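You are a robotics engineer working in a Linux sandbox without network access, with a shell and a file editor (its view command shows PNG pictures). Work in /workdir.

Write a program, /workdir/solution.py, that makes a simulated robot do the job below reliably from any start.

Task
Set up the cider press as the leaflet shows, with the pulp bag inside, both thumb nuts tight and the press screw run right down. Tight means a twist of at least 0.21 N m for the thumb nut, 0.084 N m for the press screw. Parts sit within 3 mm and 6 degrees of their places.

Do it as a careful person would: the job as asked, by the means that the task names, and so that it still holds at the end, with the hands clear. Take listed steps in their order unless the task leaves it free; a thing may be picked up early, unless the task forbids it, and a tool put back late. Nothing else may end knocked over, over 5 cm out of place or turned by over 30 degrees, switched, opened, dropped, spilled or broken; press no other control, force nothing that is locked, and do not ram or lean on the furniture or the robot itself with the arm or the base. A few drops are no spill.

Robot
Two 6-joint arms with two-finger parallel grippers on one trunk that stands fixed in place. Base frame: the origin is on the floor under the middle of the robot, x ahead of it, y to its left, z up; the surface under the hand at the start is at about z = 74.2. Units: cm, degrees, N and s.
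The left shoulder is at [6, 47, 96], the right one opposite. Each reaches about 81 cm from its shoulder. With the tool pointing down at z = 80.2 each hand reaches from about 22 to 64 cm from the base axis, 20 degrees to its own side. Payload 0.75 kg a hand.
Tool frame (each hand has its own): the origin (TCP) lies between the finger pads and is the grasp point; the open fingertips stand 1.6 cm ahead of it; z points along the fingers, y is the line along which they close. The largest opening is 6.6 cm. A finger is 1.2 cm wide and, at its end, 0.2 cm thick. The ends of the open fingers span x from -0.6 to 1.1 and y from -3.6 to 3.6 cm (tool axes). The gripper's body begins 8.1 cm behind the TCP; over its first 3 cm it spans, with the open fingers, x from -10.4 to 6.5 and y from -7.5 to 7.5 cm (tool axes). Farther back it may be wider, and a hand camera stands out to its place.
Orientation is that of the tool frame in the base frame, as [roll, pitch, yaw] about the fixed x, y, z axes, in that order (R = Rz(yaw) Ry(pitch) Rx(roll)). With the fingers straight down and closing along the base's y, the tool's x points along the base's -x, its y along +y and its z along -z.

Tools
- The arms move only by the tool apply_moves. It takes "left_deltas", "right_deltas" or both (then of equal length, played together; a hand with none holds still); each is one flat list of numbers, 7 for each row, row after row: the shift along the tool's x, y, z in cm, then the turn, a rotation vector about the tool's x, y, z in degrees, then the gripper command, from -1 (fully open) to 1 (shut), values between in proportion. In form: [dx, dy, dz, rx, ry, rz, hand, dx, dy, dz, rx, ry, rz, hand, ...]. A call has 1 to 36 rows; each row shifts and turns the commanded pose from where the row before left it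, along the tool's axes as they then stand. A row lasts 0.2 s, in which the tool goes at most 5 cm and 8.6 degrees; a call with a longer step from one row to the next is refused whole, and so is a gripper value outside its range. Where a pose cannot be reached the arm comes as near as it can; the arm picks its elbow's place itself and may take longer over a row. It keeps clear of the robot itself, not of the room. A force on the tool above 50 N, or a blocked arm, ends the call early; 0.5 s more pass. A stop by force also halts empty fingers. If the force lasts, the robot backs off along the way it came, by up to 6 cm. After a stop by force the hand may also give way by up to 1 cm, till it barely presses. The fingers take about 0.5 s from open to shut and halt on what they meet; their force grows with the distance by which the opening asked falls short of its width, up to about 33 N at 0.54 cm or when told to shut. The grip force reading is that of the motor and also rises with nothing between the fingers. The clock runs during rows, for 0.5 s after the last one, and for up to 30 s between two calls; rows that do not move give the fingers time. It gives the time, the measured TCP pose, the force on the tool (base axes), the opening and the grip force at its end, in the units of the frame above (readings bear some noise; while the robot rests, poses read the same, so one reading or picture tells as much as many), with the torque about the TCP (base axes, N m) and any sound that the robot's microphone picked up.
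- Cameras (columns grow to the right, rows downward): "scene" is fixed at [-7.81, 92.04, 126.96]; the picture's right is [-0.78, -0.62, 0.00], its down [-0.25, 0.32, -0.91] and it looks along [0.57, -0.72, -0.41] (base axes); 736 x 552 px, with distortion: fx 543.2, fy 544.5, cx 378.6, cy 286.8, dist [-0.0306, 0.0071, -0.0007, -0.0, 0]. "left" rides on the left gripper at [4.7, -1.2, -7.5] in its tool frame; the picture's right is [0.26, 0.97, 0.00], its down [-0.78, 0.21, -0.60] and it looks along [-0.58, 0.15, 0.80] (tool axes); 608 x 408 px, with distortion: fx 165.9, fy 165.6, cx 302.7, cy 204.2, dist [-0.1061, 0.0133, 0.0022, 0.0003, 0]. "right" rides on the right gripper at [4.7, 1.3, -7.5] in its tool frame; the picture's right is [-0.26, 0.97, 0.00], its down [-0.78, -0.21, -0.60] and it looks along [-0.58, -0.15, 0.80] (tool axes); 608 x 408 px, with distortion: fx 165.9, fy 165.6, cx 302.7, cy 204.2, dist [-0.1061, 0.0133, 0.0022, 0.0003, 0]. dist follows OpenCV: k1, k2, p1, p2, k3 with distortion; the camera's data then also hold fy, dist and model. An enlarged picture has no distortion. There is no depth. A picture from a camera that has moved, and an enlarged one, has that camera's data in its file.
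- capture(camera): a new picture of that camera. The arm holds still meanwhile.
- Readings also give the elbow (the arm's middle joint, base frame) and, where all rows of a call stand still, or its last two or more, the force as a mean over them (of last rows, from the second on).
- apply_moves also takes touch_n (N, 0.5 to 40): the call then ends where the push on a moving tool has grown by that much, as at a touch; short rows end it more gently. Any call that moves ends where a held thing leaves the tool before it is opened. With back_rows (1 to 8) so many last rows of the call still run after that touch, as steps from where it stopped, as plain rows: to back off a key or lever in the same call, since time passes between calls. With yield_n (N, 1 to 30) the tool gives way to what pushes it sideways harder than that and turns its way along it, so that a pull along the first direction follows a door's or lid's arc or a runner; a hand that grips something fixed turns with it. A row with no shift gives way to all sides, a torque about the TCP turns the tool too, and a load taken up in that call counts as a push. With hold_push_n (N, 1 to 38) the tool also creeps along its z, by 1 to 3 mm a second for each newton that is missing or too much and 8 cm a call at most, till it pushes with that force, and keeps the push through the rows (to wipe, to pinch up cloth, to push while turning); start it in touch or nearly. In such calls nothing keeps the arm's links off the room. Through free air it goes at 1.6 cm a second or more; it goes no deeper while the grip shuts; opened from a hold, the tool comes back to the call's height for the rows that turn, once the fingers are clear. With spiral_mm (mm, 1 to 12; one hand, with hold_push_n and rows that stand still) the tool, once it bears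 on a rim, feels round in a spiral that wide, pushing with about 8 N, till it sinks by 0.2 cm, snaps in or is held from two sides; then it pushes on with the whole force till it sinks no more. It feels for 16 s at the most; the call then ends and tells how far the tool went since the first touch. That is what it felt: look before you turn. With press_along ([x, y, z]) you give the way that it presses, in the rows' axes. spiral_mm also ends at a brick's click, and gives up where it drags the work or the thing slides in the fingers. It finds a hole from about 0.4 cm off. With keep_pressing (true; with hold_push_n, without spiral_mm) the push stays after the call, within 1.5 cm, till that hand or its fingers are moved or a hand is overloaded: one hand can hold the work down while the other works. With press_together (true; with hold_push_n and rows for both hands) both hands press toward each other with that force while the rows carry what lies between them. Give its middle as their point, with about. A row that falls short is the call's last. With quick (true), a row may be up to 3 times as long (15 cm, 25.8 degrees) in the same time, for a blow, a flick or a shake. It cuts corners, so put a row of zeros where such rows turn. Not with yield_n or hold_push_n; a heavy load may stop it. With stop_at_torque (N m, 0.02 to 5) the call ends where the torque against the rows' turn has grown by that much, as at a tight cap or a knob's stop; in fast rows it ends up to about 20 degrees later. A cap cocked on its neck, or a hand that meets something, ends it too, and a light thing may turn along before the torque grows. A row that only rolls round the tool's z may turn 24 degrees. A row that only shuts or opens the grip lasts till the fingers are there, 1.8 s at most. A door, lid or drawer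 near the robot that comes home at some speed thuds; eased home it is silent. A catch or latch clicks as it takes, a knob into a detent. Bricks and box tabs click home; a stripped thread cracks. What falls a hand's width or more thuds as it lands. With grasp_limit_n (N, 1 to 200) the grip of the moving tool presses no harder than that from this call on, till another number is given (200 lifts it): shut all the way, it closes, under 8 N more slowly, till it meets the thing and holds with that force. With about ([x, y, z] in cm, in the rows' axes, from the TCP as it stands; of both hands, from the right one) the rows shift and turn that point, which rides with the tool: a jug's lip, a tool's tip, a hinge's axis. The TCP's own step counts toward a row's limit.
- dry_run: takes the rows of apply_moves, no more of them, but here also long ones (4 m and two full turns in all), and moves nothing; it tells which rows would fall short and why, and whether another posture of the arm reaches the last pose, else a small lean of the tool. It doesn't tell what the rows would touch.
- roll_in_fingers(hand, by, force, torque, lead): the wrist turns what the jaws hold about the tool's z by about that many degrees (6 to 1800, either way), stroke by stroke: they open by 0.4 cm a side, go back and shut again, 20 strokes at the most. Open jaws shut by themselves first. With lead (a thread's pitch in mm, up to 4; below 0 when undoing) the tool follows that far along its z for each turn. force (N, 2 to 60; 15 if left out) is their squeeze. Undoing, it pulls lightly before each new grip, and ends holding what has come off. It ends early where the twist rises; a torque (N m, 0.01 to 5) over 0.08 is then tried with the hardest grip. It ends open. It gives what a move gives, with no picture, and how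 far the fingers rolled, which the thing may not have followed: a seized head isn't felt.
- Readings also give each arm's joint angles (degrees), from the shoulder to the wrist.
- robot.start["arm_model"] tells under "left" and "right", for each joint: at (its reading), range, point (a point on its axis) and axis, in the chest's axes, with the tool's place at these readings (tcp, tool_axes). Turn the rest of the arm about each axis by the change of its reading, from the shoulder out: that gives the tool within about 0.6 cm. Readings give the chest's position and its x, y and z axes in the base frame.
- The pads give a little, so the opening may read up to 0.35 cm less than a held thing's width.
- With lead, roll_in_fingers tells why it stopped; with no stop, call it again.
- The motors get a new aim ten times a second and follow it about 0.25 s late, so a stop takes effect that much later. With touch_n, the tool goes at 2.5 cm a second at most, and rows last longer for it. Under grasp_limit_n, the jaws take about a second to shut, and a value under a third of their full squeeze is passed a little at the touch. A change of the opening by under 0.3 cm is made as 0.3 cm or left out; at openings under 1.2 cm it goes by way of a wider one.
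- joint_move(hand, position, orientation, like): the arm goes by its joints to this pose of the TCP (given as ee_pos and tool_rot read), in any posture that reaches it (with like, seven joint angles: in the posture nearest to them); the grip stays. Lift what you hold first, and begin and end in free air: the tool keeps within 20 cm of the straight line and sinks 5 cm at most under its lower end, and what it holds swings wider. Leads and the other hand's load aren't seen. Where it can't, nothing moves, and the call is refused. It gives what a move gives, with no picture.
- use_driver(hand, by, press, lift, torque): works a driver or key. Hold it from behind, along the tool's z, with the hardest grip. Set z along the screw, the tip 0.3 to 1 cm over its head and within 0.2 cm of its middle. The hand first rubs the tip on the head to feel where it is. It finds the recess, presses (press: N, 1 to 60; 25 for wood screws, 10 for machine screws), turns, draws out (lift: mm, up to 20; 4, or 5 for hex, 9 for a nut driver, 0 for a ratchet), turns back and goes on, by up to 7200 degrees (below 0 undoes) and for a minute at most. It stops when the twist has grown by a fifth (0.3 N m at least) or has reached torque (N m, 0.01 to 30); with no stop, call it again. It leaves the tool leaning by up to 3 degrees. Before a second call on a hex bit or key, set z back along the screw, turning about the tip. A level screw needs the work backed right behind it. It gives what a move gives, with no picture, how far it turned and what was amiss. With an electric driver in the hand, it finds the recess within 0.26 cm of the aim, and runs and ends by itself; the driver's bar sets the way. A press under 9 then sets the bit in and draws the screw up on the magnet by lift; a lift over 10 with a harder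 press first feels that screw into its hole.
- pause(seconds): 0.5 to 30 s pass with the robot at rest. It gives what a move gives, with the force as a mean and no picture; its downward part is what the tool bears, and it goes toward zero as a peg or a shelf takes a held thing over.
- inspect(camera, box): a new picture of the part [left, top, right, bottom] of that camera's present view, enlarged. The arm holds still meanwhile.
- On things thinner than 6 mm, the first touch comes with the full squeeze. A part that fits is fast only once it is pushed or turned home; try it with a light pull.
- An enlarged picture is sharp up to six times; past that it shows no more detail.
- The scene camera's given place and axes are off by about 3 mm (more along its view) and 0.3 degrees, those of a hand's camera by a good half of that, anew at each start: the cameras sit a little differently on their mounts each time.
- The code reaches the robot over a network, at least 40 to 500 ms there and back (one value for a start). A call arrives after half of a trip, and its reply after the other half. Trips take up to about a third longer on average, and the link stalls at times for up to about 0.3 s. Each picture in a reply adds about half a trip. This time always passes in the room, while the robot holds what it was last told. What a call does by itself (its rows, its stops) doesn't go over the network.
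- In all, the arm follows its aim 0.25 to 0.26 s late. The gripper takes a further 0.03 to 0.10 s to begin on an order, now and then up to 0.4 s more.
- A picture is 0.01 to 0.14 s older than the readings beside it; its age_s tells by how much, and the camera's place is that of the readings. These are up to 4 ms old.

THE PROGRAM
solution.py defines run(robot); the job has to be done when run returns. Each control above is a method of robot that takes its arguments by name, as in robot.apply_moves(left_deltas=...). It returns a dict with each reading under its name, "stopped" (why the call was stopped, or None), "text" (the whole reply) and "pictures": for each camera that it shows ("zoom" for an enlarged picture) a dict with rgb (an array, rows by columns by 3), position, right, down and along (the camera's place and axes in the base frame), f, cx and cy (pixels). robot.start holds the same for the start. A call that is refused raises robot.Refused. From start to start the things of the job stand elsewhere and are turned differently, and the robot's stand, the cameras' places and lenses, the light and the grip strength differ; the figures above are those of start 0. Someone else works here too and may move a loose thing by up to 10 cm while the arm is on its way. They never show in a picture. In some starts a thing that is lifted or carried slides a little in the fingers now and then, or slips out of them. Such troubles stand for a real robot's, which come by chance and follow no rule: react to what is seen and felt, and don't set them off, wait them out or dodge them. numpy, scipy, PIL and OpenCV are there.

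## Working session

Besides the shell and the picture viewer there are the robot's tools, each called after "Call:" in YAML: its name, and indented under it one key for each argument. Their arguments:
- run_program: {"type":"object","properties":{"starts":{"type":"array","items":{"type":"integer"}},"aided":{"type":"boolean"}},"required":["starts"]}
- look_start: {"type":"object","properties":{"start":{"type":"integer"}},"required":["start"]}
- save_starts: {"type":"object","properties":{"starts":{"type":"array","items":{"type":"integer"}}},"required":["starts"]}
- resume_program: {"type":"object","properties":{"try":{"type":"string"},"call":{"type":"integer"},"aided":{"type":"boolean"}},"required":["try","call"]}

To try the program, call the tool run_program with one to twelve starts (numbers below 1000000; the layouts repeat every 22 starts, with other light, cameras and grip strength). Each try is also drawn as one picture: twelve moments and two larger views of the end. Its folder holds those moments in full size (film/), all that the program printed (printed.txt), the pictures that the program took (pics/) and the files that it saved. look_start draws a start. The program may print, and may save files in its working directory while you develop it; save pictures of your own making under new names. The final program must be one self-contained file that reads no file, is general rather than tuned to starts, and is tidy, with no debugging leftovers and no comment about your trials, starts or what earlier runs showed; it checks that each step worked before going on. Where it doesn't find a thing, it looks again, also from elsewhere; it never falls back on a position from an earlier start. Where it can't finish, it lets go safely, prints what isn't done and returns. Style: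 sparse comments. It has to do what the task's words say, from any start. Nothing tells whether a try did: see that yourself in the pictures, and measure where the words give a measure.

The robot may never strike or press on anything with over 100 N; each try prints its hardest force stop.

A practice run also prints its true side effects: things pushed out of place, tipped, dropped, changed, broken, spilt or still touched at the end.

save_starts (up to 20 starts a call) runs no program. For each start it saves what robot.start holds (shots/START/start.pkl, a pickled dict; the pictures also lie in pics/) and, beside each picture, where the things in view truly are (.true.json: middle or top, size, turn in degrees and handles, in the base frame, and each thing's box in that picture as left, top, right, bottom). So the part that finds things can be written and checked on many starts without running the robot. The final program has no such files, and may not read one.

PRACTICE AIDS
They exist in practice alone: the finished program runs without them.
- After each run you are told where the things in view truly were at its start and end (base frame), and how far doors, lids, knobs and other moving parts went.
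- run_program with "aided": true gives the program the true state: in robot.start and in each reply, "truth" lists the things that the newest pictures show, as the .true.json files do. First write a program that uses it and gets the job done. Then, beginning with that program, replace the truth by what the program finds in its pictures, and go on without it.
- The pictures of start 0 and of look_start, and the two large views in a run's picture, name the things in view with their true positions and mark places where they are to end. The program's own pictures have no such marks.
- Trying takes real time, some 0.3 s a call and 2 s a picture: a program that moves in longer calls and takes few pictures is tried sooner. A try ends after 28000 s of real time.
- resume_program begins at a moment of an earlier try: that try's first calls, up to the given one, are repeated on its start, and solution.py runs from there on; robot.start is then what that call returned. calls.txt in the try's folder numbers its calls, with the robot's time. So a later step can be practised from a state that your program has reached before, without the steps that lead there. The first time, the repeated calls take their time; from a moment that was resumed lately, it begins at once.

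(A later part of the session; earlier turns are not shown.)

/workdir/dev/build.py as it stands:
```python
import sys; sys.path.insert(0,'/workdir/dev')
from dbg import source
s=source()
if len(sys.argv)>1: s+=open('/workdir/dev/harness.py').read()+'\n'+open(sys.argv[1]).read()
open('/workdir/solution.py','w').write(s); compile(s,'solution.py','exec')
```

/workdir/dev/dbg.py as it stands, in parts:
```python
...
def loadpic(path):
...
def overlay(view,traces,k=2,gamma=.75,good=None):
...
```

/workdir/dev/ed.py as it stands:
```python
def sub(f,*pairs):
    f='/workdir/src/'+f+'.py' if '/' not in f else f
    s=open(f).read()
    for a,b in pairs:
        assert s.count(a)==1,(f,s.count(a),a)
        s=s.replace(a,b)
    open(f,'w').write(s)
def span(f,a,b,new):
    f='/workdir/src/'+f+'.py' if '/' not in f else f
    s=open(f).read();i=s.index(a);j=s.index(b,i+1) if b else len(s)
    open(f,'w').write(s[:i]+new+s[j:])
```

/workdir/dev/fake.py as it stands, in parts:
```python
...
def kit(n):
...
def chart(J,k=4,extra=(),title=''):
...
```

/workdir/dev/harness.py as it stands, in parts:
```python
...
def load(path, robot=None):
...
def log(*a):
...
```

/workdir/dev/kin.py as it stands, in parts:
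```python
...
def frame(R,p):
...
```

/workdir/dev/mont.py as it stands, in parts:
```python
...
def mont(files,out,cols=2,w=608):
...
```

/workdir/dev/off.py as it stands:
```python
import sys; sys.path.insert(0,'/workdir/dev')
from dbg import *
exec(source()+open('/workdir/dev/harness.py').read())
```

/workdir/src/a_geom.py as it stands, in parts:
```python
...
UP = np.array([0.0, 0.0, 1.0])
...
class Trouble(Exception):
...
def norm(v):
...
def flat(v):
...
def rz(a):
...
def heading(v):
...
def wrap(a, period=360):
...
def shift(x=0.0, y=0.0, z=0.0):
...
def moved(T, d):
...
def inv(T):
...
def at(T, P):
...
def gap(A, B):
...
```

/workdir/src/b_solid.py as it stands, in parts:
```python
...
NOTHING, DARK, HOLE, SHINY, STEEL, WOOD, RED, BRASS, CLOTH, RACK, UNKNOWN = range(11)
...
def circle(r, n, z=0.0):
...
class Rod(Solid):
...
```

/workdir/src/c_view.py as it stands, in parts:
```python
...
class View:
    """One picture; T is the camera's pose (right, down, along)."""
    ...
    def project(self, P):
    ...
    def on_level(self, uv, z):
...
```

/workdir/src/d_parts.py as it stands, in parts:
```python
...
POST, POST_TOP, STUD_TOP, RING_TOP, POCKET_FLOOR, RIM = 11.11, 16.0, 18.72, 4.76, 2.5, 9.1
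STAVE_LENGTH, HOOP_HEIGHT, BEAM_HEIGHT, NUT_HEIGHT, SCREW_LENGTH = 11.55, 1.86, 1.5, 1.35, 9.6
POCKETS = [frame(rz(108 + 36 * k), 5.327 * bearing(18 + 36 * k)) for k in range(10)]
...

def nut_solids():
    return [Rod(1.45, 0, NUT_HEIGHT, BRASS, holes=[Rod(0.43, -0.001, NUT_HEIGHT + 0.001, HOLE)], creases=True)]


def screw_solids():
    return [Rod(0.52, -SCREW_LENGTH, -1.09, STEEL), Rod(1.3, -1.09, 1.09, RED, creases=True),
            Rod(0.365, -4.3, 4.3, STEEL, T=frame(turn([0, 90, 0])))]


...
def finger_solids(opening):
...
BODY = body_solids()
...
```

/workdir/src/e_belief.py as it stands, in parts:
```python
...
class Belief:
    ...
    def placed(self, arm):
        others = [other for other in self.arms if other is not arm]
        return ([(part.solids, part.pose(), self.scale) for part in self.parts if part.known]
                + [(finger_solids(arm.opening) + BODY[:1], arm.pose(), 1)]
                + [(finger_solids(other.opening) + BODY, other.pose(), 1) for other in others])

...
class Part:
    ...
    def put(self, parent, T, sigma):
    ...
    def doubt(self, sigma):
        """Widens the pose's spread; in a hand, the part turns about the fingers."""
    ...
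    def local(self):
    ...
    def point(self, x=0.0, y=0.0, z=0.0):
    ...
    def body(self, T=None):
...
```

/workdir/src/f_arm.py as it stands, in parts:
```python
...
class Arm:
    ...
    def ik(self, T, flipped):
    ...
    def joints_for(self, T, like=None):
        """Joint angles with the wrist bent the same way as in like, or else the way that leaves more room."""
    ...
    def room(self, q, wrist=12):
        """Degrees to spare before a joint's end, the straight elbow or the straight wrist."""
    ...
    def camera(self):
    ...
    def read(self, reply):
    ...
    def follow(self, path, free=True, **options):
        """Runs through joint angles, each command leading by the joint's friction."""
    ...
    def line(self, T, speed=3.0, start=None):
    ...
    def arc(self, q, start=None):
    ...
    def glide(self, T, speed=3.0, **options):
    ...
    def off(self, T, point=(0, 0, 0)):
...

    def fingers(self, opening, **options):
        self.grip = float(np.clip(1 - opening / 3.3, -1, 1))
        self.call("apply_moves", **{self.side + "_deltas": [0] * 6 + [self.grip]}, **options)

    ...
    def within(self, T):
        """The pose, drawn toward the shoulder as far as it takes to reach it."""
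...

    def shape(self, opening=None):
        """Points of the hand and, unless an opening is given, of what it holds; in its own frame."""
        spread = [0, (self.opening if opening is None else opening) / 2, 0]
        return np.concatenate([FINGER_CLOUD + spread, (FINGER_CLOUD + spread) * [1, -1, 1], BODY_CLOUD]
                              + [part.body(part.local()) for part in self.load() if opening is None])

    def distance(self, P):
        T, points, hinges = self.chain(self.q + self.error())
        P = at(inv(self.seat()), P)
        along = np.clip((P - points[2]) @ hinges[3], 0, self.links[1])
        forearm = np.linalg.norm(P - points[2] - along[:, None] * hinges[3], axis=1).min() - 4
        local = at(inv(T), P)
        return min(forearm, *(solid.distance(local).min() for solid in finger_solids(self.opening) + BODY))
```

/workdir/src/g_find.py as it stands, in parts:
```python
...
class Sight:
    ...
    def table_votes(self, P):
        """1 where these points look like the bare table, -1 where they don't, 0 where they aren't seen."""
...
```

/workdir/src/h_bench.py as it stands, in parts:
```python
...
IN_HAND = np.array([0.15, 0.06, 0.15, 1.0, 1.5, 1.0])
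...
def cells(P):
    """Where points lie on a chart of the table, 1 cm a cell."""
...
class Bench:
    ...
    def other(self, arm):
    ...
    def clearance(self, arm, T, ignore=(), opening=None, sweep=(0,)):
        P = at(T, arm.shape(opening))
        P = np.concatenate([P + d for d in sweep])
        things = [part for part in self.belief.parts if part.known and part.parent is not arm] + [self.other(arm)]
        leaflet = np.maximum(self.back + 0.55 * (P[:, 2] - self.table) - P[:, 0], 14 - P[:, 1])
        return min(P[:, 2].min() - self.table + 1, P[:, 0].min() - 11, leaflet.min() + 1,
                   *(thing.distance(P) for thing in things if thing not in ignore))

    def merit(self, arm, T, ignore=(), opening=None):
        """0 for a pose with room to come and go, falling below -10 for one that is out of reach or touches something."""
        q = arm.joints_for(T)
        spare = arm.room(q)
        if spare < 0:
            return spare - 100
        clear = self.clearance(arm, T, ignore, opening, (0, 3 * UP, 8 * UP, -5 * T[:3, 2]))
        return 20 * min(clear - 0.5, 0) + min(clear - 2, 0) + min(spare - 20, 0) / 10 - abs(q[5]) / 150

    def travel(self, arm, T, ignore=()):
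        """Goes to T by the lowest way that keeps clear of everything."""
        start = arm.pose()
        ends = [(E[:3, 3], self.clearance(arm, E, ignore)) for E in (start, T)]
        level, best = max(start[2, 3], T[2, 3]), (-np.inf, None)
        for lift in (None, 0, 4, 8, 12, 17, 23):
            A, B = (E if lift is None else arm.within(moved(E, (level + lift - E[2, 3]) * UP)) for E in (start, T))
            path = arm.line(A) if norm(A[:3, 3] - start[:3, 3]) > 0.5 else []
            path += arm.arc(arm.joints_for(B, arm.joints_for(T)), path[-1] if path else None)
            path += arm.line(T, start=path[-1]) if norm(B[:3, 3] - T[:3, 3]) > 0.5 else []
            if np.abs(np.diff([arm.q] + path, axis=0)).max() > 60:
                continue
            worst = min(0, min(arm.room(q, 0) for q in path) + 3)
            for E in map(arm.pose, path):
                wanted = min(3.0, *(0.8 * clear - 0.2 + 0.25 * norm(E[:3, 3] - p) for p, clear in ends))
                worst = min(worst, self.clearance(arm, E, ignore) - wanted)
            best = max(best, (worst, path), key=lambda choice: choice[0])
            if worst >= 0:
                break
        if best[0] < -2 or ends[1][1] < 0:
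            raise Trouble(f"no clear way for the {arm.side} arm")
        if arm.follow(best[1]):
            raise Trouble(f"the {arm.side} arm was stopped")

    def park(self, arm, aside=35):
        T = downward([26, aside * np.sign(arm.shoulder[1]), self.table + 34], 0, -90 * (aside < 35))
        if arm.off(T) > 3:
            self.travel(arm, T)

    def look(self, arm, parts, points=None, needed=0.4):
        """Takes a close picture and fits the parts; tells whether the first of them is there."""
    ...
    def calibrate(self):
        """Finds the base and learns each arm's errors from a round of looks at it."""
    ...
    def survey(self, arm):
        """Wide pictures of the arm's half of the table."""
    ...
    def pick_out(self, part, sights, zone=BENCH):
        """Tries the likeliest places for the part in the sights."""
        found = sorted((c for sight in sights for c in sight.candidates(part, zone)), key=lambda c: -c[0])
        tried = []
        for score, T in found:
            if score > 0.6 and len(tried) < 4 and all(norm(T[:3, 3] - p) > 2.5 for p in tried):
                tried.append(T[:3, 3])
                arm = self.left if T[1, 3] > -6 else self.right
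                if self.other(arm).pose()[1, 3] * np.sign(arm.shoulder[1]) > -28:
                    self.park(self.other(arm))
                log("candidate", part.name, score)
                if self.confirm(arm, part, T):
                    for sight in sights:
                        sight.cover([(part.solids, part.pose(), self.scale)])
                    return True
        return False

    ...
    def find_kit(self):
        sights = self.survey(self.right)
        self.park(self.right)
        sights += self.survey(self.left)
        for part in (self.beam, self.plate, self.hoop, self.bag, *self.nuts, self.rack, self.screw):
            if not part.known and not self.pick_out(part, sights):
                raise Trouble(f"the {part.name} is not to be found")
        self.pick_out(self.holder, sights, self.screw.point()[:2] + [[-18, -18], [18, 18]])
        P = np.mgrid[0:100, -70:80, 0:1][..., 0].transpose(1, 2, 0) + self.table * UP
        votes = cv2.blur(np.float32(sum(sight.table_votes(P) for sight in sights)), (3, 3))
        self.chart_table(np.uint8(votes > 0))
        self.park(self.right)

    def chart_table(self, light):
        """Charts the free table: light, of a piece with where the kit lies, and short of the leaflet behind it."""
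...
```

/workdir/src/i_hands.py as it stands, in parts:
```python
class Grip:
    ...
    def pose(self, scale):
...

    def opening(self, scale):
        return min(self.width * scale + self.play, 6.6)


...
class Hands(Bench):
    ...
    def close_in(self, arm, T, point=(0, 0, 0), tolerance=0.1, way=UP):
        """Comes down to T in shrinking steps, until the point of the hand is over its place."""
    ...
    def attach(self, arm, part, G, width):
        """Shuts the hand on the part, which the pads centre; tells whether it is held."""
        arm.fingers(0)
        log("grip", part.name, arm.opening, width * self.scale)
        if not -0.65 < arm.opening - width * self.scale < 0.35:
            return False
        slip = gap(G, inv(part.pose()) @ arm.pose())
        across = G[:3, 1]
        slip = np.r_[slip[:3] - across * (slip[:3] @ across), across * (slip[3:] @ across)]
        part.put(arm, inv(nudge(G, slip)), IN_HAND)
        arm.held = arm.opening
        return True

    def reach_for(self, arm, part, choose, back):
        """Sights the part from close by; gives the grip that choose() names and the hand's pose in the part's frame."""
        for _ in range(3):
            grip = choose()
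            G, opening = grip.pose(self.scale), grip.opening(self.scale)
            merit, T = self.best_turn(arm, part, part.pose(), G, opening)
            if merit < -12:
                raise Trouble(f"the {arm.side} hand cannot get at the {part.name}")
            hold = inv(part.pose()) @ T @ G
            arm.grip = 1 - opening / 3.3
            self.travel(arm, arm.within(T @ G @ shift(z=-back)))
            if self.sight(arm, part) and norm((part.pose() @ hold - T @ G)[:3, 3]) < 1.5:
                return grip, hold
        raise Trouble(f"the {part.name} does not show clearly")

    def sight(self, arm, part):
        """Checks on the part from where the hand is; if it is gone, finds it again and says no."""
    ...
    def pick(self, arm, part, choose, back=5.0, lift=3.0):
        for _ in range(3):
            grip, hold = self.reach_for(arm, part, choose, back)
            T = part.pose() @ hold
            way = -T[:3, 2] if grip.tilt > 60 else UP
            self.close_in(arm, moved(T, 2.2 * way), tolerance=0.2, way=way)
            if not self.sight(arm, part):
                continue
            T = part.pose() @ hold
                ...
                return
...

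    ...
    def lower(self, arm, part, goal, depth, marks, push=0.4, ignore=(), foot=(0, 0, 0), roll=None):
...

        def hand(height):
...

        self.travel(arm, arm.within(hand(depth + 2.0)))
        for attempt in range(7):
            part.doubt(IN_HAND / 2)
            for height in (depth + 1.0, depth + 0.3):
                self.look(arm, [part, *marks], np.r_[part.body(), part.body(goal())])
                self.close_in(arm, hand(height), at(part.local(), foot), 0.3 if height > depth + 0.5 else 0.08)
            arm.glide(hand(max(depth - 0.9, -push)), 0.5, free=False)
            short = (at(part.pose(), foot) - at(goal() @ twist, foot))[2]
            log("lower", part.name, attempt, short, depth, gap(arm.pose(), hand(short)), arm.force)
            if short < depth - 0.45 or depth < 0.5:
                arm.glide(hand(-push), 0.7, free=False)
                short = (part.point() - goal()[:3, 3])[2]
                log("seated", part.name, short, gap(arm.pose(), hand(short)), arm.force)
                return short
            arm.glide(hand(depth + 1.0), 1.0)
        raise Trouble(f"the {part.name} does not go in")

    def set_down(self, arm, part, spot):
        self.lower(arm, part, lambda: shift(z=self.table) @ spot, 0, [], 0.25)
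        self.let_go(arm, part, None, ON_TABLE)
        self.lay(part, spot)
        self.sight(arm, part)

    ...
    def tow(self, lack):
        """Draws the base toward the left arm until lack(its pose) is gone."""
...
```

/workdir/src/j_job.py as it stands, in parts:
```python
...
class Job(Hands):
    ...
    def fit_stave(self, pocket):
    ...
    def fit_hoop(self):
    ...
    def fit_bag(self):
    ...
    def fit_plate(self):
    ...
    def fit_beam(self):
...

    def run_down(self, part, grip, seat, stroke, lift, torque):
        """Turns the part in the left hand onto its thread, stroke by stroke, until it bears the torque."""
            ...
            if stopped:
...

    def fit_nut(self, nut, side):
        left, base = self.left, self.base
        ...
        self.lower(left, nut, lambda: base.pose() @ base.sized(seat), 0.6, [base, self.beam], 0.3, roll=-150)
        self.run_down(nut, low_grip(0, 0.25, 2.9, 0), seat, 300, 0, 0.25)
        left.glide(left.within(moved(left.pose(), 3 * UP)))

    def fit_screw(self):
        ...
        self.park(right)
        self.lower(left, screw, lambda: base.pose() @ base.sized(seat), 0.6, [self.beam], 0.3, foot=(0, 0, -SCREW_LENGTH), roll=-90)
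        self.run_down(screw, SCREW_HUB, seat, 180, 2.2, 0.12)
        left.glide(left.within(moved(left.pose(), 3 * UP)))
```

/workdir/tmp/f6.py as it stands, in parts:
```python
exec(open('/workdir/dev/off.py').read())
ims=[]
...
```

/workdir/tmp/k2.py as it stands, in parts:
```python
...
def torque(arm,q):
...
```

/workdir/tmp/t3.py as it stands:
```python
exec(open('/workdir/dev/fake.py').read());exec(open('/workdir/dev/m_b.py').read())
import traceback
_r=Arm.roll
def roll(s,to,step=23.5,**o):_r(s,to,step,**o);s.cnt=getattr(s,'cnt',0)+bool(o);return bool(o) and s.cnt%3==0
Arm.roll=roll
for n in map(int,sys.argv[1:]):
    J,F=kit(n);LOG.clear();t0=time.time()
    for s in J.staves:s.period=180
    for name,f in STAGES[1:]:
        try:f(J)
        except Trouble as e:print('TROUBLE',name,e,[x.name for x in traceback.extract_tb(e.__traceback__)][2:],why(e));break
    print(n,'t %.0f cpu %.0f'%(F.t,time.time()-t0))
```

```bash
cd /workdir && export OMP_NUM_THREADS=1 OPENBLAS_NUM_THREADS=1 && python3 - <<'EOF'
import sys;sys.path.insert(0,'/workdir/dev')
from ed import *
span('d_parts','def nut_solids','def screw_solids','''def nut_solids():
    return [Rod(1.355, 1.25, NUT_HEIGHT, BRASS, holes=[Rod(0.414, 1.249, NUT_HEIGHT + 0.001, HOLE)], creases=True),
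            Rod(1.42, 0.1, 1.25, BRASS, holes=[Rod(0.414, 0, 2, HOLE, traced=False)])]


''')
sub('e_belief',('''                + [(finger_solids(arm.opening) + BODY[:1], arm.pose(), 1)]
                + [(finger_solids(other.opening) + BODY, other.pose(), 1) for other in others])''',
'''                + [(arm.jaws() + BODY[:1], arm.pose(), 1)] + [(other.jaws() + BODY, other.pose(), 1) for other in others])'''))
sub('f_arm',("for solid in finger_solids(self.opening) + BODY))","for solid in self.jaws() + BODY))"),
("    def shape(self, opening=None):",'''    def jaws(self):
        return finger_solids(self.opening + 0.14 * (self.grip > 0.99))

    def shape(self, opening=None):'''),
("def fingers(self, opening, **options):","def fingers(self, opening, squeeze=200):"),
('''[0] * 6 + [self.grip]}, **options)''','''[0] * 6 + [self.grip]}, grasp_limit_n=squeeze)'''))
sub('h_bench',("worst = min(0, min(arm.room(q, 0) for q in path) + 3)",
"worst = min(0, min(arm.room(q, 0) for q in path) - min(2, arm.room(arm.q, 0) - 0.5, arm.room(path[-1], 0)))"),
('''        sights += self.survey(self.left)
''','''        sights += self.survey(self.left)
        P = np.mgrid[0:100, -70:80, 0:1][..., 0].transpose(1, 2, 0) + self.table * UP
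        self.top = np.uint8(cv2.blur(np.float32(sum(sight.table_votes(P) for sight in sights)), (3, 3)) > 0)
'''),
('''        P = np.mgrid[0:100, -70:80, 0:1][..., 0].transpose(1, 2, 0) + self.table * UP
        votes = cv2.blur(np.float32(sum(sight.table_votes(P) for sight in sights)), (3, 3))
        self.chart_table(np.uint8(votes > 0))
''','''        self.chart_table(self.top)
'''),
('''            if score > 0.6 and len(tried) < 4 and all(norm(T[:3, 3] - p) > 2.5 for p in tried):''',
'''            on_table = self.top[cells(T[:3, 3] + circle(7, 24))].mean() > 0.25
            if score > 0.6 and on_table and len(tried) < 7 and all(norm(T[:3, 3] - p) > 2.5 for p in tried):'''))
sub('i_hands',("if not -0.65 < arm.opening - width * self.scale < 0.35:","if not -0.65 < arm.opening - width * self.scale < (0.6 if part is self.bag else 0.3):"))
span('i_hands',"        for attempt in range(7):","    def set_down",'''        for attempt in range(7):
            part.doubt(IN_HAND)
            for height, tolerance in ((1.1, 0.3), (0.4, 0.08)):
                self.look(arm, [part, *marks], np.r_[part.body(), part.body(goal())])
                self.close_in(arm, hand(depth + height), at(part.local(), foot), tolerance)
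            arm.glide(hand(max(depth - 0.9, -push)), 0.5, free=False)
            short = (at(part.pose(), foot) - at(goal() @ twist, foot))[2]
            log("lower", part.name, attempt, short, depth, gap(arm.pose(), hand(short)), arm.force)
            if short < depth - 0.45 or depth < 0.5:
                if depth > 3:
                    arm.glide(hand(0.6), 0.5, free=False, touch_n=12)
                if part.point()[2] - goal()[2, 3] < 1.8:
                    arm.glide(hand(-push), 0.7, free=False)
                short = (part.point() - goal()[:3, 3])[2]
                log("seated", part.name, short, gap(arm.pose(), hand(short)), arm.force)
                return short
            arm.glide(hand(depth + 1.1), 1.0)
        raise Trouble(f"the {part.name} does not go in")

''')
span('j_job','    def run_down','    def fit_nut','''    def tighten(self, torque):
        """Turns on by degrees with the hardest grip; tells whether the part bears the torque."""
        left = self.left
        left.fingers(0)
        for _ in range(12):
            left.roll(left.command[5] + np.clip((torque - left.torque) / 0.13, 0.5, 2))
            log("probe", left.command[5] - left.q[5], left.q[5], left.torque)
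            if left.torque > torque:
                left.roll(left.q[5] + left.play[5])
                return True
        return False

    def run_down(self, part, grip, lowest, lift, torque):
        """Turns the part in the left hand down its thread, stroke by stroke, until it bears the torque."""
        left, base = self.left, self.base
        G, friction = grip.pose(self.scale), 0.03
        for count in range(60):
            stopped = left.roll(155, 12, stop_at_torque=0.12, grasp_limit_n=16)
            log("stroke", part.name, count, stopped, left.q[5], left.torque, left.opening, left.force, left.pose()[:3, 3])
            tight = stopped and self.tighten(1.3 * torque + 0.04 + friction)
            if count == 0:
                z = left.pose()[2, 3]
                left.glide(moved(left.pose(), 0.4 * UP), 0.3, free=False)
                log("pull", left.pose()[2, 3] - z, left.force)
                left.glide(moved(left.pose(), (z - left.pose()[2, 3]) * UP), 0.3, free=False)
            now = inv(base.pose()) @ part.pose()
            part.put(base, frame(rz(heading(now[:3, 0])), flat(lowest) * self.scale + now[2, 3] * UP),
                     [0.04, 0.04, 0.15, 0.5, 0.5, 8 * (part.period > 0)])
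            left.fingers(grip.opening(self.scale))
            if lift or tight:
                left.glide(left.within(moved(left.pose(), max(lift, 3 * tight) * UP)), 1.5)
            if tight:
                return
            left.roll(left.q[5] - 180 if part.period else -155)
            friction = abs(left.torque)
            self.look(left, [part, self.beam, base])
            log("height", part.local()[:3, 3] / self.scale, friction)
            T = moved(part.pose() @ G, max(lowest[2] * self.scale - part.local()[2, 3], 0) * UP)
            twist = wrap(left.q[5] - left.joints_for(T)[5])
            T = T @ frame(rz(180 * round(twist / 180) if part.period else twist))
            self.close_in(left, T, tolerance=0.15)
            if not self.attach(left, part, inv(part.pose()) @ T, grip.width):
                raise Trouble(f"the {part.name} cannot be gripped again")
            left.glide(moved(left.pose(), -0.15 * UP), 1.0, free=False)
        raise Trouble(f"the {part.name} does not come tight")

''')
sub('j_job',('''seat, 300, 0, 0.25)
        left.glide(left.within(moved(left.pose(), 3 * UP)))
''','''(side * POST, 0, POST_TOP + BEAM_HEIGHT), 0, 0.21)
'''),('''seat, 180, 2.2, 0.12)
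        left.glide(left.within(moved(left.pose(), 3 * UP)))
''','''(0, 0, POST_TOP + 3), 2.2, 0.084)
'''),('foot=(0, 0, -SCREW_LENGTH), roll=-90','foot=(0, 0, -SCREW_LENGTH), roll=-150'))
EOF
cat > dev/m_b.py <<'EOF'
N=int(os.getcwd().split('start')[-1].split('_')[0]) if 'start' in os.getcwd() else -1
STAGES=[('kit',lambda J:(J.calibrate(),J.find_kit())),('tow',lambda J:J.tow(J.lack))]
LATE=[('beam',lambda J:J.fit_beam()),('nut0',lambda J:J.fit_nut(J.nuts[0],1)),('nut1',lambda J:J.fit_nut(J.nuts[1],-1)),('screw',lambda J:J.fit_screw())]
EARLY=[('s%d'%k,lambda J,k=k:J.fit_stave(POCKETS[k])) for k in range(10)]+[('hoop',lambda J:J.fit_hoop()),('bag',lambda J:J.fit_bag()),('plate',lambda J:J.fit_plate())]
STAGES+=EARLY[-2:]+LATE if N in (6,1,3) else EARLY+LATE
EOF
sed -i 's/^    for s in J.staves:s.period=180/    for s in J.staves:s.period=180\n    J.tighten=lambda t:True/' tmp/t3.py; python3 tmp/t3.py 0 1 2 3 & python3 tmp/t3.py 6 9 11 4; wait; python3 dev/build.py dev/m_b.py
```

```text
6 t 1191 cpu 33
9 t 1283 cpu 40
TROUBLE nut1 no clear way for the left arm ['fit_nut', 'fetch', 'shift_part', 'pick', 'reach_for', 'travel'] best -2.0
 start [36.  3. 97.] beam 1.7/1.7 room 20 [-56.  38.  50.  -0.  91. 155.]
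 end [33. -9. 80.] beam 1.6/1.6 room 21 [-68.  49.  68.  22.  38. -42.]
 mid [33. -8. 85.] beam 0.3/0.3 room 27 minroom 4
11 t 961 cpu 32
TROUBLE nut0 no clear way for the left arm ['fit_nut', 'fetch', 'pick', 'reach_for', 'travel'] best -2.1
 start [36. 12. 99.] beam 2.4/2.4 room 39 [-49.  20.  75.   2.  87.  64.]
 end [25.  2. 81.] base 0.7/0.7 room 33 [-67.  37.  83.   2.  62. 119.]
 mid [25.  2. 86.] beam -0.6/-0.6 room 37 minroom 33
4 t 913 cpu 27
0 t 1186 cpu 31
1 t 1223 cpu 34
2 t 1148 cpu 36
TROUBLE nut0 no clear way for the left arm ['fit_nut', 'fetch', 'shift_part', 'pick', 'reach_for', 'travel'] best -2.5
 start [38. 10. 99.] beam 2.4/2.4 room 38 [-48.  27.  65.   1.  87.  75.]
 end [ 27. -10.  81.] beam 1.9/1.9 room 18 [-72.  43.  77.  13.  30. -20.]
 mid [ 27. -10.  86.] beam 0.4/0.4 room 23 minroom 18
3 t 961 cpu 34
```

```bash
cd /workdir && export OMP_NUM_THREADS=1 OPENBLAS_NUM_THREADS=1 && python3 - <<'EOF'
import sys;sys.path.insert(0,'/workdir/dev')
from ed import *
span('h_bench','    def travel(','    def park(','''    def way_up(self, arm, T):
        """The step, a centimetre high, by which the hand best rises from T."""
        def clear(way):
            return min(self.clearance(arm, T, sweep=[k * way for k in (3, 6, 9, 13)]), 2.5) - norm(flat(way))

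        return UP if clear(UP) > 2 else max([UP, *(UP + circle(0.4, 8))], key=clear)

    def travel(self, arm, T):
        """Goes to T by the lowest way that keeps clear of everything."""
        start = arm.pose()
        ends = [(E, self.clearance(arm, E), self.way_up(arm, E)) for E in (start, T)]
        level, best = max(start[2, 3], T[2, 3]), (-np.inf, None)
        for lift in (None, 0, 4, 8, 12, 17, 23):
            A, B = (E if lift is None else arm.within(moved(E, (level + lift - E[2, 3]) * up)) for E, _, up in ends)
            path = arm.line(A) if norm(A[:3, 3] - start[:3, 3]) > 0.5 else []
            path += arm.arc(arm.joints_for(B, arm.joints_for(T)), path[-1] if path else None)
            path += arm.line(T, start=path[-1]) if norm(B[:3, 3] - T[:3, 3]) > 0.5 else []
            if np.abs(np.diff([arm.q] + path, axis=0)).max() > 60:
                continue
            worst = min(0, min(arm.room(q, 0) for q in path) - min(2, arm.room(arm.q, 0) - 0.5, arm.room(path[-1], 0)))
            for pose in map(arm.pose, path):
                wanted = min(3.0, *(0.8 * clear - 0.2 + 0.25 * norm((pose - E)[:3, 3]) for E, clear, _ in ends))
                worst = min(worst, (self.clearance(arm, pose) - wanted) / max(wanted, 0.5))
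            best = max(best, (worst - 0.01 * (lift or 0), path), key=lambda choice: choice[0])
            if worst >= 0:
                break
        if best[0] < -0.85 or ends[1][1] < 0:
            raise Trouble(f"no clear way for the {arm.side} arm")
        if arm.follow(best[1]):
            raise Trouble(f"the {arm.side} arm was stopped")

''')
EOF
python3 tmp/t3.py 0 1 2 3 7 8 & python3 tmp/t3.py 6 9 11 4 10; wait; python3 dev/build.py dev/m_b.py
```

```text
TROUBLE s0 no clear way for the right arm ['fit_stave', 'pick', 'reach_for', 'travel'] best -1.2
 start [ 26. -35. 108.] stave 20.3/8.1 room 33 [ 32. -25. 111.  -3.  93.  30.]
 end [ 32. -47.  82.] stave 2.9/2.9 room 33 [ -36.   28.  132. -129.  -72.   16.]
 mid [ 34. -48.  82.] stave 1.5/1.5 room 38 minroom -11
6 t 84 cpu 5
TROUBLE s2 no clear way for the right arm ['fit_stave', 'pick', 'reach_for', 'travel'] best -0.9
 start [ 24. -20. 104.] base 16.4/5.5 room 48 [ 44. -20. 119.  23.  60. -55.]
 end [ 33. -46.  82.] stave 1.5/1.5 room 36 [ -32.   28.  133. -124.  -69.   19.]
 mid [ 42. -46.  83.] stave 0.3/0.3 room 39 minroom -11
9 t 243 cpu 12
11 t 1140 cpu 37
TROUBLE s4 no clear way for the right arm ['fit_stave', 'pick', 'reach_for', 'travel'] best -1.4
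 start [ 24. -20. 105.] stave 15.1/5.5 room 49 [ 42. -21. 119.  29.  61. -58.]
 end [ 27. -43.  83.] stave 1.4/1.4 room 32 [ -31.   23.  139. -129.  -73.   14.]
 mid [ 28. -43.  83.] stave 1.4/1.4 room 33 minroom -11
4 t 374 cpu 14
TROUBLE s2 no clear way for the right arm ['fit_stave', 'pick', 'reach_for', 'travel'] best -1.1
 start [ 24. -20. 104.] stave 15.2/5.5 room 47 [ 42. -21. 121.  27.  59. -56.]
 end [ 30. -37.  82.] stave 1.4/1.4 room 38 [ -17.   25.  140. -114.  -67.   17.]
 mid [ 33. -37.  82.] stave 1.3/1.3 room 39 minroom -11
10 t 273 cpu 12
0 t 1148 cpu 32
1 t 1197 cpu 37
TROUBLE s0 no clear way for the right arm ['fit_stave', 'pick', 'reach_for', 'travel'] best -1.5
 start [ 26. -35. 108.] stave 20.4/8.1 room 28 [ 32. -25. 110.  -4.  98.  30.]
 end [ 31. -40.  82.] stave 2.9/2.9 room 34 [ -20.   28.  130. -133.  -71.   17.]
 mid [ 31. -40.  89.] stave 2.9/2.9 room 22 minroom -11
2 t 61 cpu 5
TROUBLE s2 no clear way for the right arm ['fit_stave', 'pick', 'reach_for', 'travel'] best -1.4
 start [ 24. -20. 105.] stave 15.6/5.5 room 49 [ 42. -21. 118.  29.  61. -58.]
 end [ 28. -46.  83.] stave 1.4/1.4 room 30 [ -38.   25.  135. -129.  -75.   15.]
 mid [ 39. -46.  83.] stave 1.1/1.1 room 45 minroom -11
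3 t 270 cpu 13
TROUBLE s2 no clear way for the right arm ['fit_stave', 'hand_over', 'travel'] best -0.9
 start [ 30. -37.  83.] rack 2.0/2.0 room 36 [ -20.   22.  142. -111.  -67.   16.]
 end [24. -6. 99.] base 5.5/5.5 room 32 [ 59.   2. 108.  25.  44. -43.]
 mid [ 30. -37.  84.] stave 2.3/2.3 room 35 minroom -11
7 t 267 cpu 13
8 t 1166 cpu 34
```

```bash
cd /workdir && export OMP_NUM_THREADS=1 OPENBLAS_NUM_THREADS=1 && python3 - <<'EOF'
import sys;sys.path.insert(0,'/workdir/dev')
from ed import *
sub('h_bench',('''            worst = min(0, min(arm.room(q, 0) for q in path) - min(2, arm.room(arm.q, 0) - 0.5, arm.room(path[-1], 0)))
''','''            rooms = [arm.room(q, wrist=-90) for q in [arm.q] + path]
            worst = min(0, min(rooms) - min(2, rooms[0], rooms[-1]))
'''))
EOF
python3 tmp/t3.py 2 3 7 & python3 tmp/t3.py 6 9 4 10; wait; python3 dev/build.py dev/m_b.py
```

```text
2 t 1105 cpu 34
TROUBLE nut0 no clear way for the left arm ['fit_nut', 'fetch', 'shift_part', 'pick', 'reach_for', 'travel'] best -1.0
 start [38. 10. 99.] beam 2.4/2.4 room 38 [-48.  27.  65.   1.  87.  75.]
 end [ 27. -10.  81.] beam 1.9/1.9 room 18 [-72.  43.  77.  13.  30. -20.]
 mid [ 22. -15.  99.] arm 7.4/0.0 room 17 minroom 17
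3 t 916 cpu 35
7 t 1188 cpu 34
6 t 1146 cpu 35
TROUBLE s2 no clear way for the right arm ['fit_stave', 'pick', 'reach_for', 'travel'] best -0.9
 start [ 24. -20. 104.] base 16.4/5.5 room 48 [ 44. -20. 119.  23.  60. -55.]
 end [ 33. -46.  82.] stave 1.5/1.5 room 36 [ -32.   28.  133. -124.  -69.   19.]
 mid [ 42. -46.  83.] stave 0.3/0.3 room 39 minroom -11
9 t 243 cpu 12
TROUBLE nut0 no clear way for the left arm ['fit_nut', 'fetch', 'pick', 'reach_for', 'travel'] best -1.4
 start [36. 12. 99.] beam 2.4/2.4 room 39 [-49.  20.  75.   2.  87.  64.]
 end [25.  2. 81.] base 0.7/0.7 room 33 [-67.  37.  83.   2.  62. 119.]
 mid [25.  4. 86.] beam -0.6/-0.6 room 40 minroom 33
4 t 896 cpu 27
10 t 1205 cpu 30
```

```bash
cd /workdir && export OMP_NUM_THREADS=1 OPENBLAS_NUM_THREADS=1 && python3 - <<'EOF'
exec(open('/workdir/dev/off.py').read())
v=View(loadpic('start0/pics/000_scene'))
for z in (81,83.3,85):print(z,v.on_level([(379,507),(620,300),(440,452)],z))
from ed import *
sub('h_bench',('''        level, best = max(start[2, 3], T[2, 3]), (-np.inf, None)
        for lift in (None, 0, 4, 8, 12, 17, 23):
            A, B = (E if lift is None else arm.within(moved(E, (level + lift - E[2, 3]) * up)) for E, _, up in ends)
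''','''        (low, high), best = sorted((start[2, 3], T[2, 3])), (-np.inf, None)
        for level in (*np.arange(low, high - 3, 7), *(high + np.array([0, 4, 8, 12, 17, 23]))):
            A, B = (arm.within(moved(E, (level - E[2, 3]) * up)) if level > E[2, 3] else E for E, _, up in ends)
'''),("worst - 0.01 * (lift or 0)","worst - 0.01 * max(level - high, 0)"))
sub('i_hands',('''    def opening(self, scale):''','''    def way_back(self, T):
        return -T[:3, 2] if self.tilt > 60 else UP

    def opening(self, scale):'''),
("arm.within(T @ G @ shift(z=-back))","arm.within(moved(T @ G, back * grip.way_back(T @ G)))"),
("way = -T[:3, 2] if grip.tilt > 60 else UP","way = grip.way_back(T)"))
EOF
python3 tmp/t3.py 2 3 7 0 1 & python3 tmp/t3.py 6 9 4 10 8 11; wait; python3 dev/build.py dev/m_b.py
```

```text
81 [[ 19.48  57.46  81.  ]
 [ 14.56 -13.21  81.  ]
 [ 19.01  45.88  81.  ]]
83.3 [[18.12 59.19 83.3 ]
 [13.44 -7.94 83.3 ]
 [17.66 48.19 83.3 ]]
85 [[17.11 60.47 85.  ]
 [12.61 -4.05 85.  ]
 [16.67 49.9  85.  ]]
2 t 1095 cpu 31
3 t 1278 cpu 44
7 t 1175 cpu 38
0 t 1140 cpu 36
1 t 1158 cpu 49
6 t 1139 cpu 31
9 t 1236 cpu 39
TROUBLE nut0 no clear way for the left arm ['fit_nut', 'fetch', 'pick', 'reach_for', 'travel'] best -1.3
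 start [36. 12. 99.] beam 2.4/2.4 room 39 [-49.  20.  75.   2.  87.  64.]
 end [25.  2. 81.] base 0.7/0.7 room 33 [-67.  37.  83.   2.  62. 119.]
 mid [25.  4. 85.] beam -0.4/-0.4 room 39 minroom 33
4 t 893 cpu 27
10 t 1196 cpu 37
8 t 1160 cpu 38
11 t 1132 cpu 52
```

```bash
cd /workdir && export OMP_NUM_THREADS=1 OPENBLAS_NUM_THREADS=1 && ls runs/017_start2/pics | tr '\n' ' ' && python3 - <<'EOF'
exec(open('/workdir/dev/off.py').read())
ims=[]
J=load('runs/017_start2/x.pkl')
fs=sorted(glob.glob('runs/017_start2/pics/*scene.png'))[-1:]+sorted(glob.glob('runs/017_start2/pics/*left.png'))[-1:]+sorted(glob.glob('runs/015_start2/pics/*left.png'))[2:6:3]
for f in fs:
    v=View(loadpic(f[:-4]))
    if 'left' in f:a=J.left;a.q=a.ik(v.T@inv(a.lens),False);v.T=a.camera()
    im=overlay(v,[],1,.5)
    for x,z,c in ((14,83.3,(0,0,255)),(18,83.3,(0,255,0)),(18,78,(255,0,0))):
        P=np.c_[np.full(60,x),np.linspace(-59,59,60),np.full(60,z)];ok=(P-v.T[:3,3])@v.T[:3,2]>.4*np.linalg.norm(P-v.T[:3,3],axis=1)
        for p in v.project(P[ok]):cv2.circle(im,(int(p[0]),int(p[1])),1,c,-1)
    ims.append(im)
mont(ims,'tmp/a.png',2,800)
EOF
```

```text
146_zoom.json 146_zoom.png 147_scene.json 147_scene.png 152_zoom.json 152_zoom.png 155_zoom.json 155_zoom.png 163_zoom.json 163_zoom.png 167_zoom.json 167_zoom.png 176_zoom.json 176_zoom.png 178_zoom.json 178_zoom.png 180_zoom.json 180_zoom.png 182_zoom.json 182_zoom.png 184_zoom.json 184_zoom.png 185_zoom.json 185_zoom.png 186_left.json 186_left.png 187_zoom.json 187_zoom.png 189_zoom.json 189_zoom.png 191_zoom.json 191_zoom.png 193_zoom.json 193_zoom.png 196_zoom.json 196_zoom.png 198_zoom.json 198_zoom.png 200_zoom.json 200_zoom.png 201_zoom.json 201_zoom.png 202_left.json 202_left.png 203_zoom.json 203_zoom.png 
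```

View /workdir/tmp/a.png

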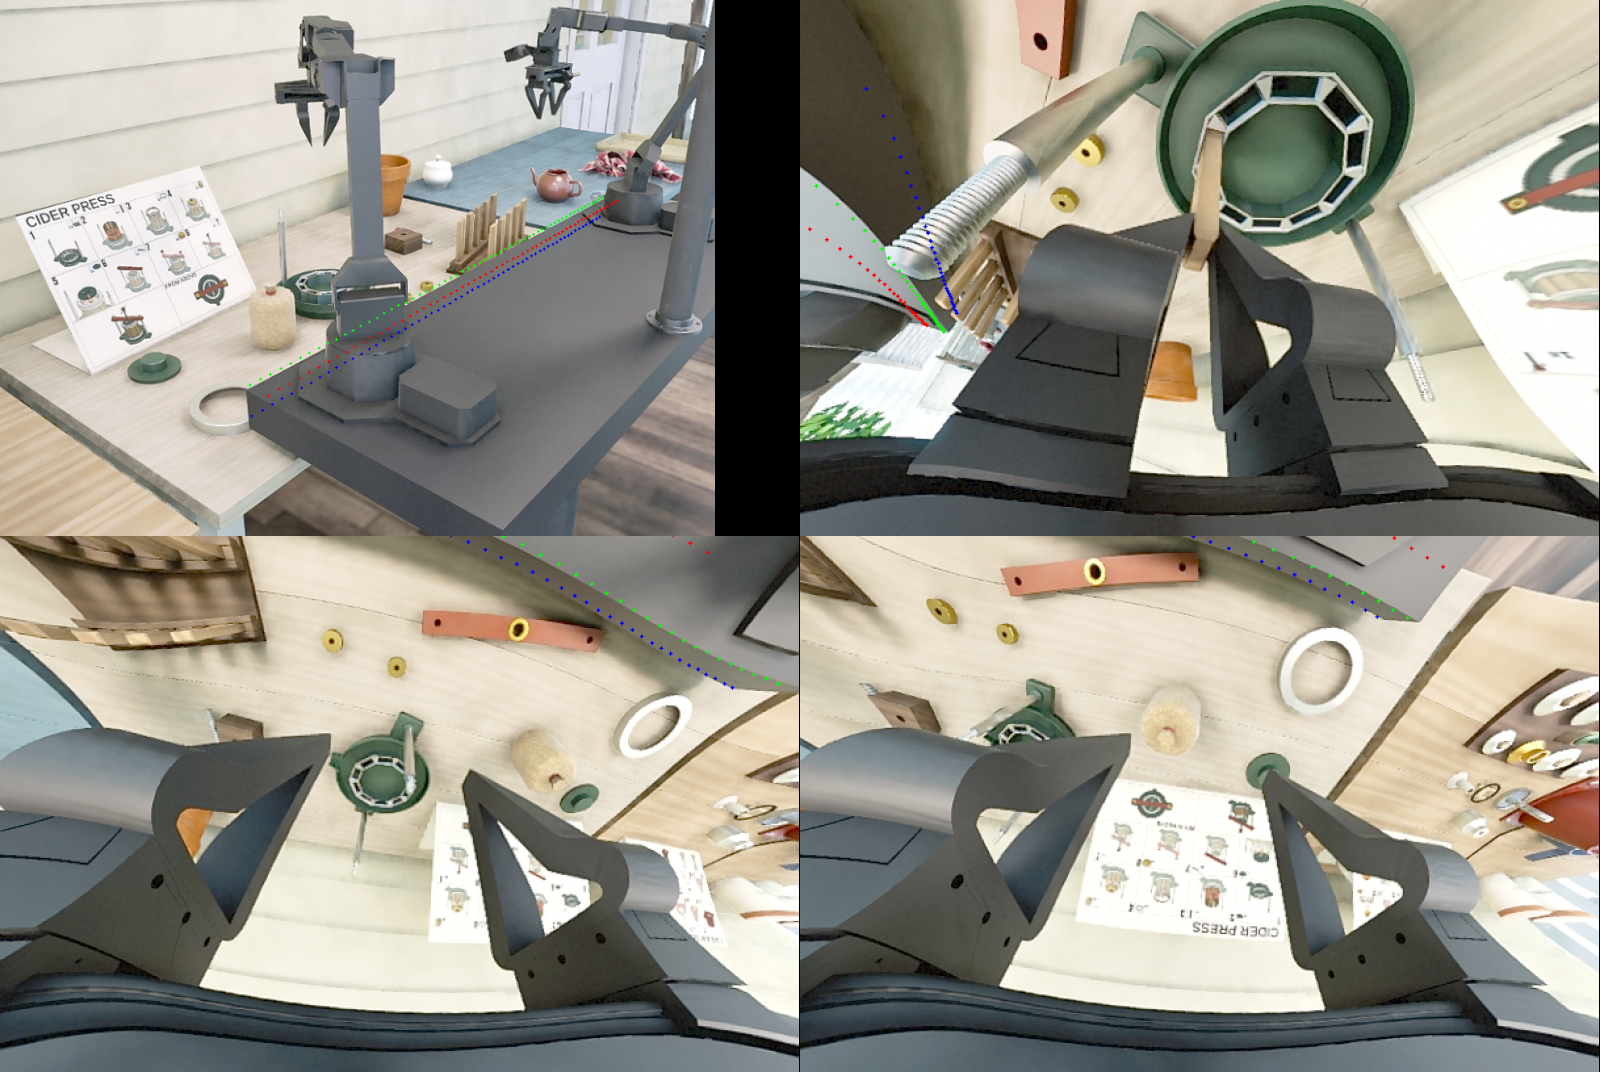

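```bash
cd /workdir && export OMP_NUM_THREADS=1 OPENBLAS_NUM_THREADS=1 && python3 - <<'EOF'
import sys;sys.path.insert(0,'/workdir/dev')
from ed import *
span('h_bench','        leaflet = np.maximum','    def merit','''        x, y, z = P.T
        leaflet = np.maximum(self.back + 0.55 * (z - self.table) - x, 14 - y) + 1
        deck, shoulders = np.maximum(x - 18.2, z - 83.4), np.hypot(x - 6, np.abs(y) - 47) - 8
        return min(np.min([z - self.table + 1, x - 3, leaflet, deck, shoulders]),
                   *(thing.distance(P) for thing in things if thing not in ignore))

''')
EOF
cat > tmp/lay.py <<'EOF'
exec(open('/workdir/dev/fake.py').read())
ims=[]
for n in range(12):
    k=kit(n)
    if k:
        im=chart(k[0],3,title=str(n));cv2.line(im,(0,(85-18)*3),(999,(85-18)*3),(0,0,0));ims.append(im)
while len(ims)%4:ims.append(ims[0]*0)
cv2.imwrite('tmp/a.png',np.vstack([np.hstack(ims[i:i+4]) for i in range(0,len(ims),4)]))
EOF
python3 tmp/lay.py; python3 tmp/t3.py 2 3 7 0 1 & python3 tmp/t3.py 6 9 4 10 8 11; wait; python3 dev/build.py dev/m_b.py
```

```text
TROUBLE beam the left hand cannot get at the beam ['fit_beam', 'take', 'pick', 'reach_for'] 
2 t 762 cpu 33
3 t 1278 cpu 67
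7 t 1175 cpu 52
0 t 1140 cpu 40
1 t 1160 cpu 43
6 t 1140 cpu 41
TROUBLE nut0 the nut cannot be brought within reach ['fit_nut', 'fetch'] 
9 t 875 cpu 92
TROUBLE nut1 no clear way for the left arm ['fit_nut', 'fetch', 'pick', 'reach_for', 'travel'] best -0.9
 start [ 26.  35. 108.] base 12.5/8.5 room 29 [-31. -24. 109.   2.  97. -24.]
 end [27. -6. 81.] beam 1.0/1.0 room 16 [-68.  54.  50.   2.  78.  18.]
 mid [26. -6. 85.] beam 0.2/0.2 room 19 minroom 8
4 t 1019 cpu 41
10 t 1199 cpu 45
8 t 1160 cpu 42
11 t 1141 cpu 45
```

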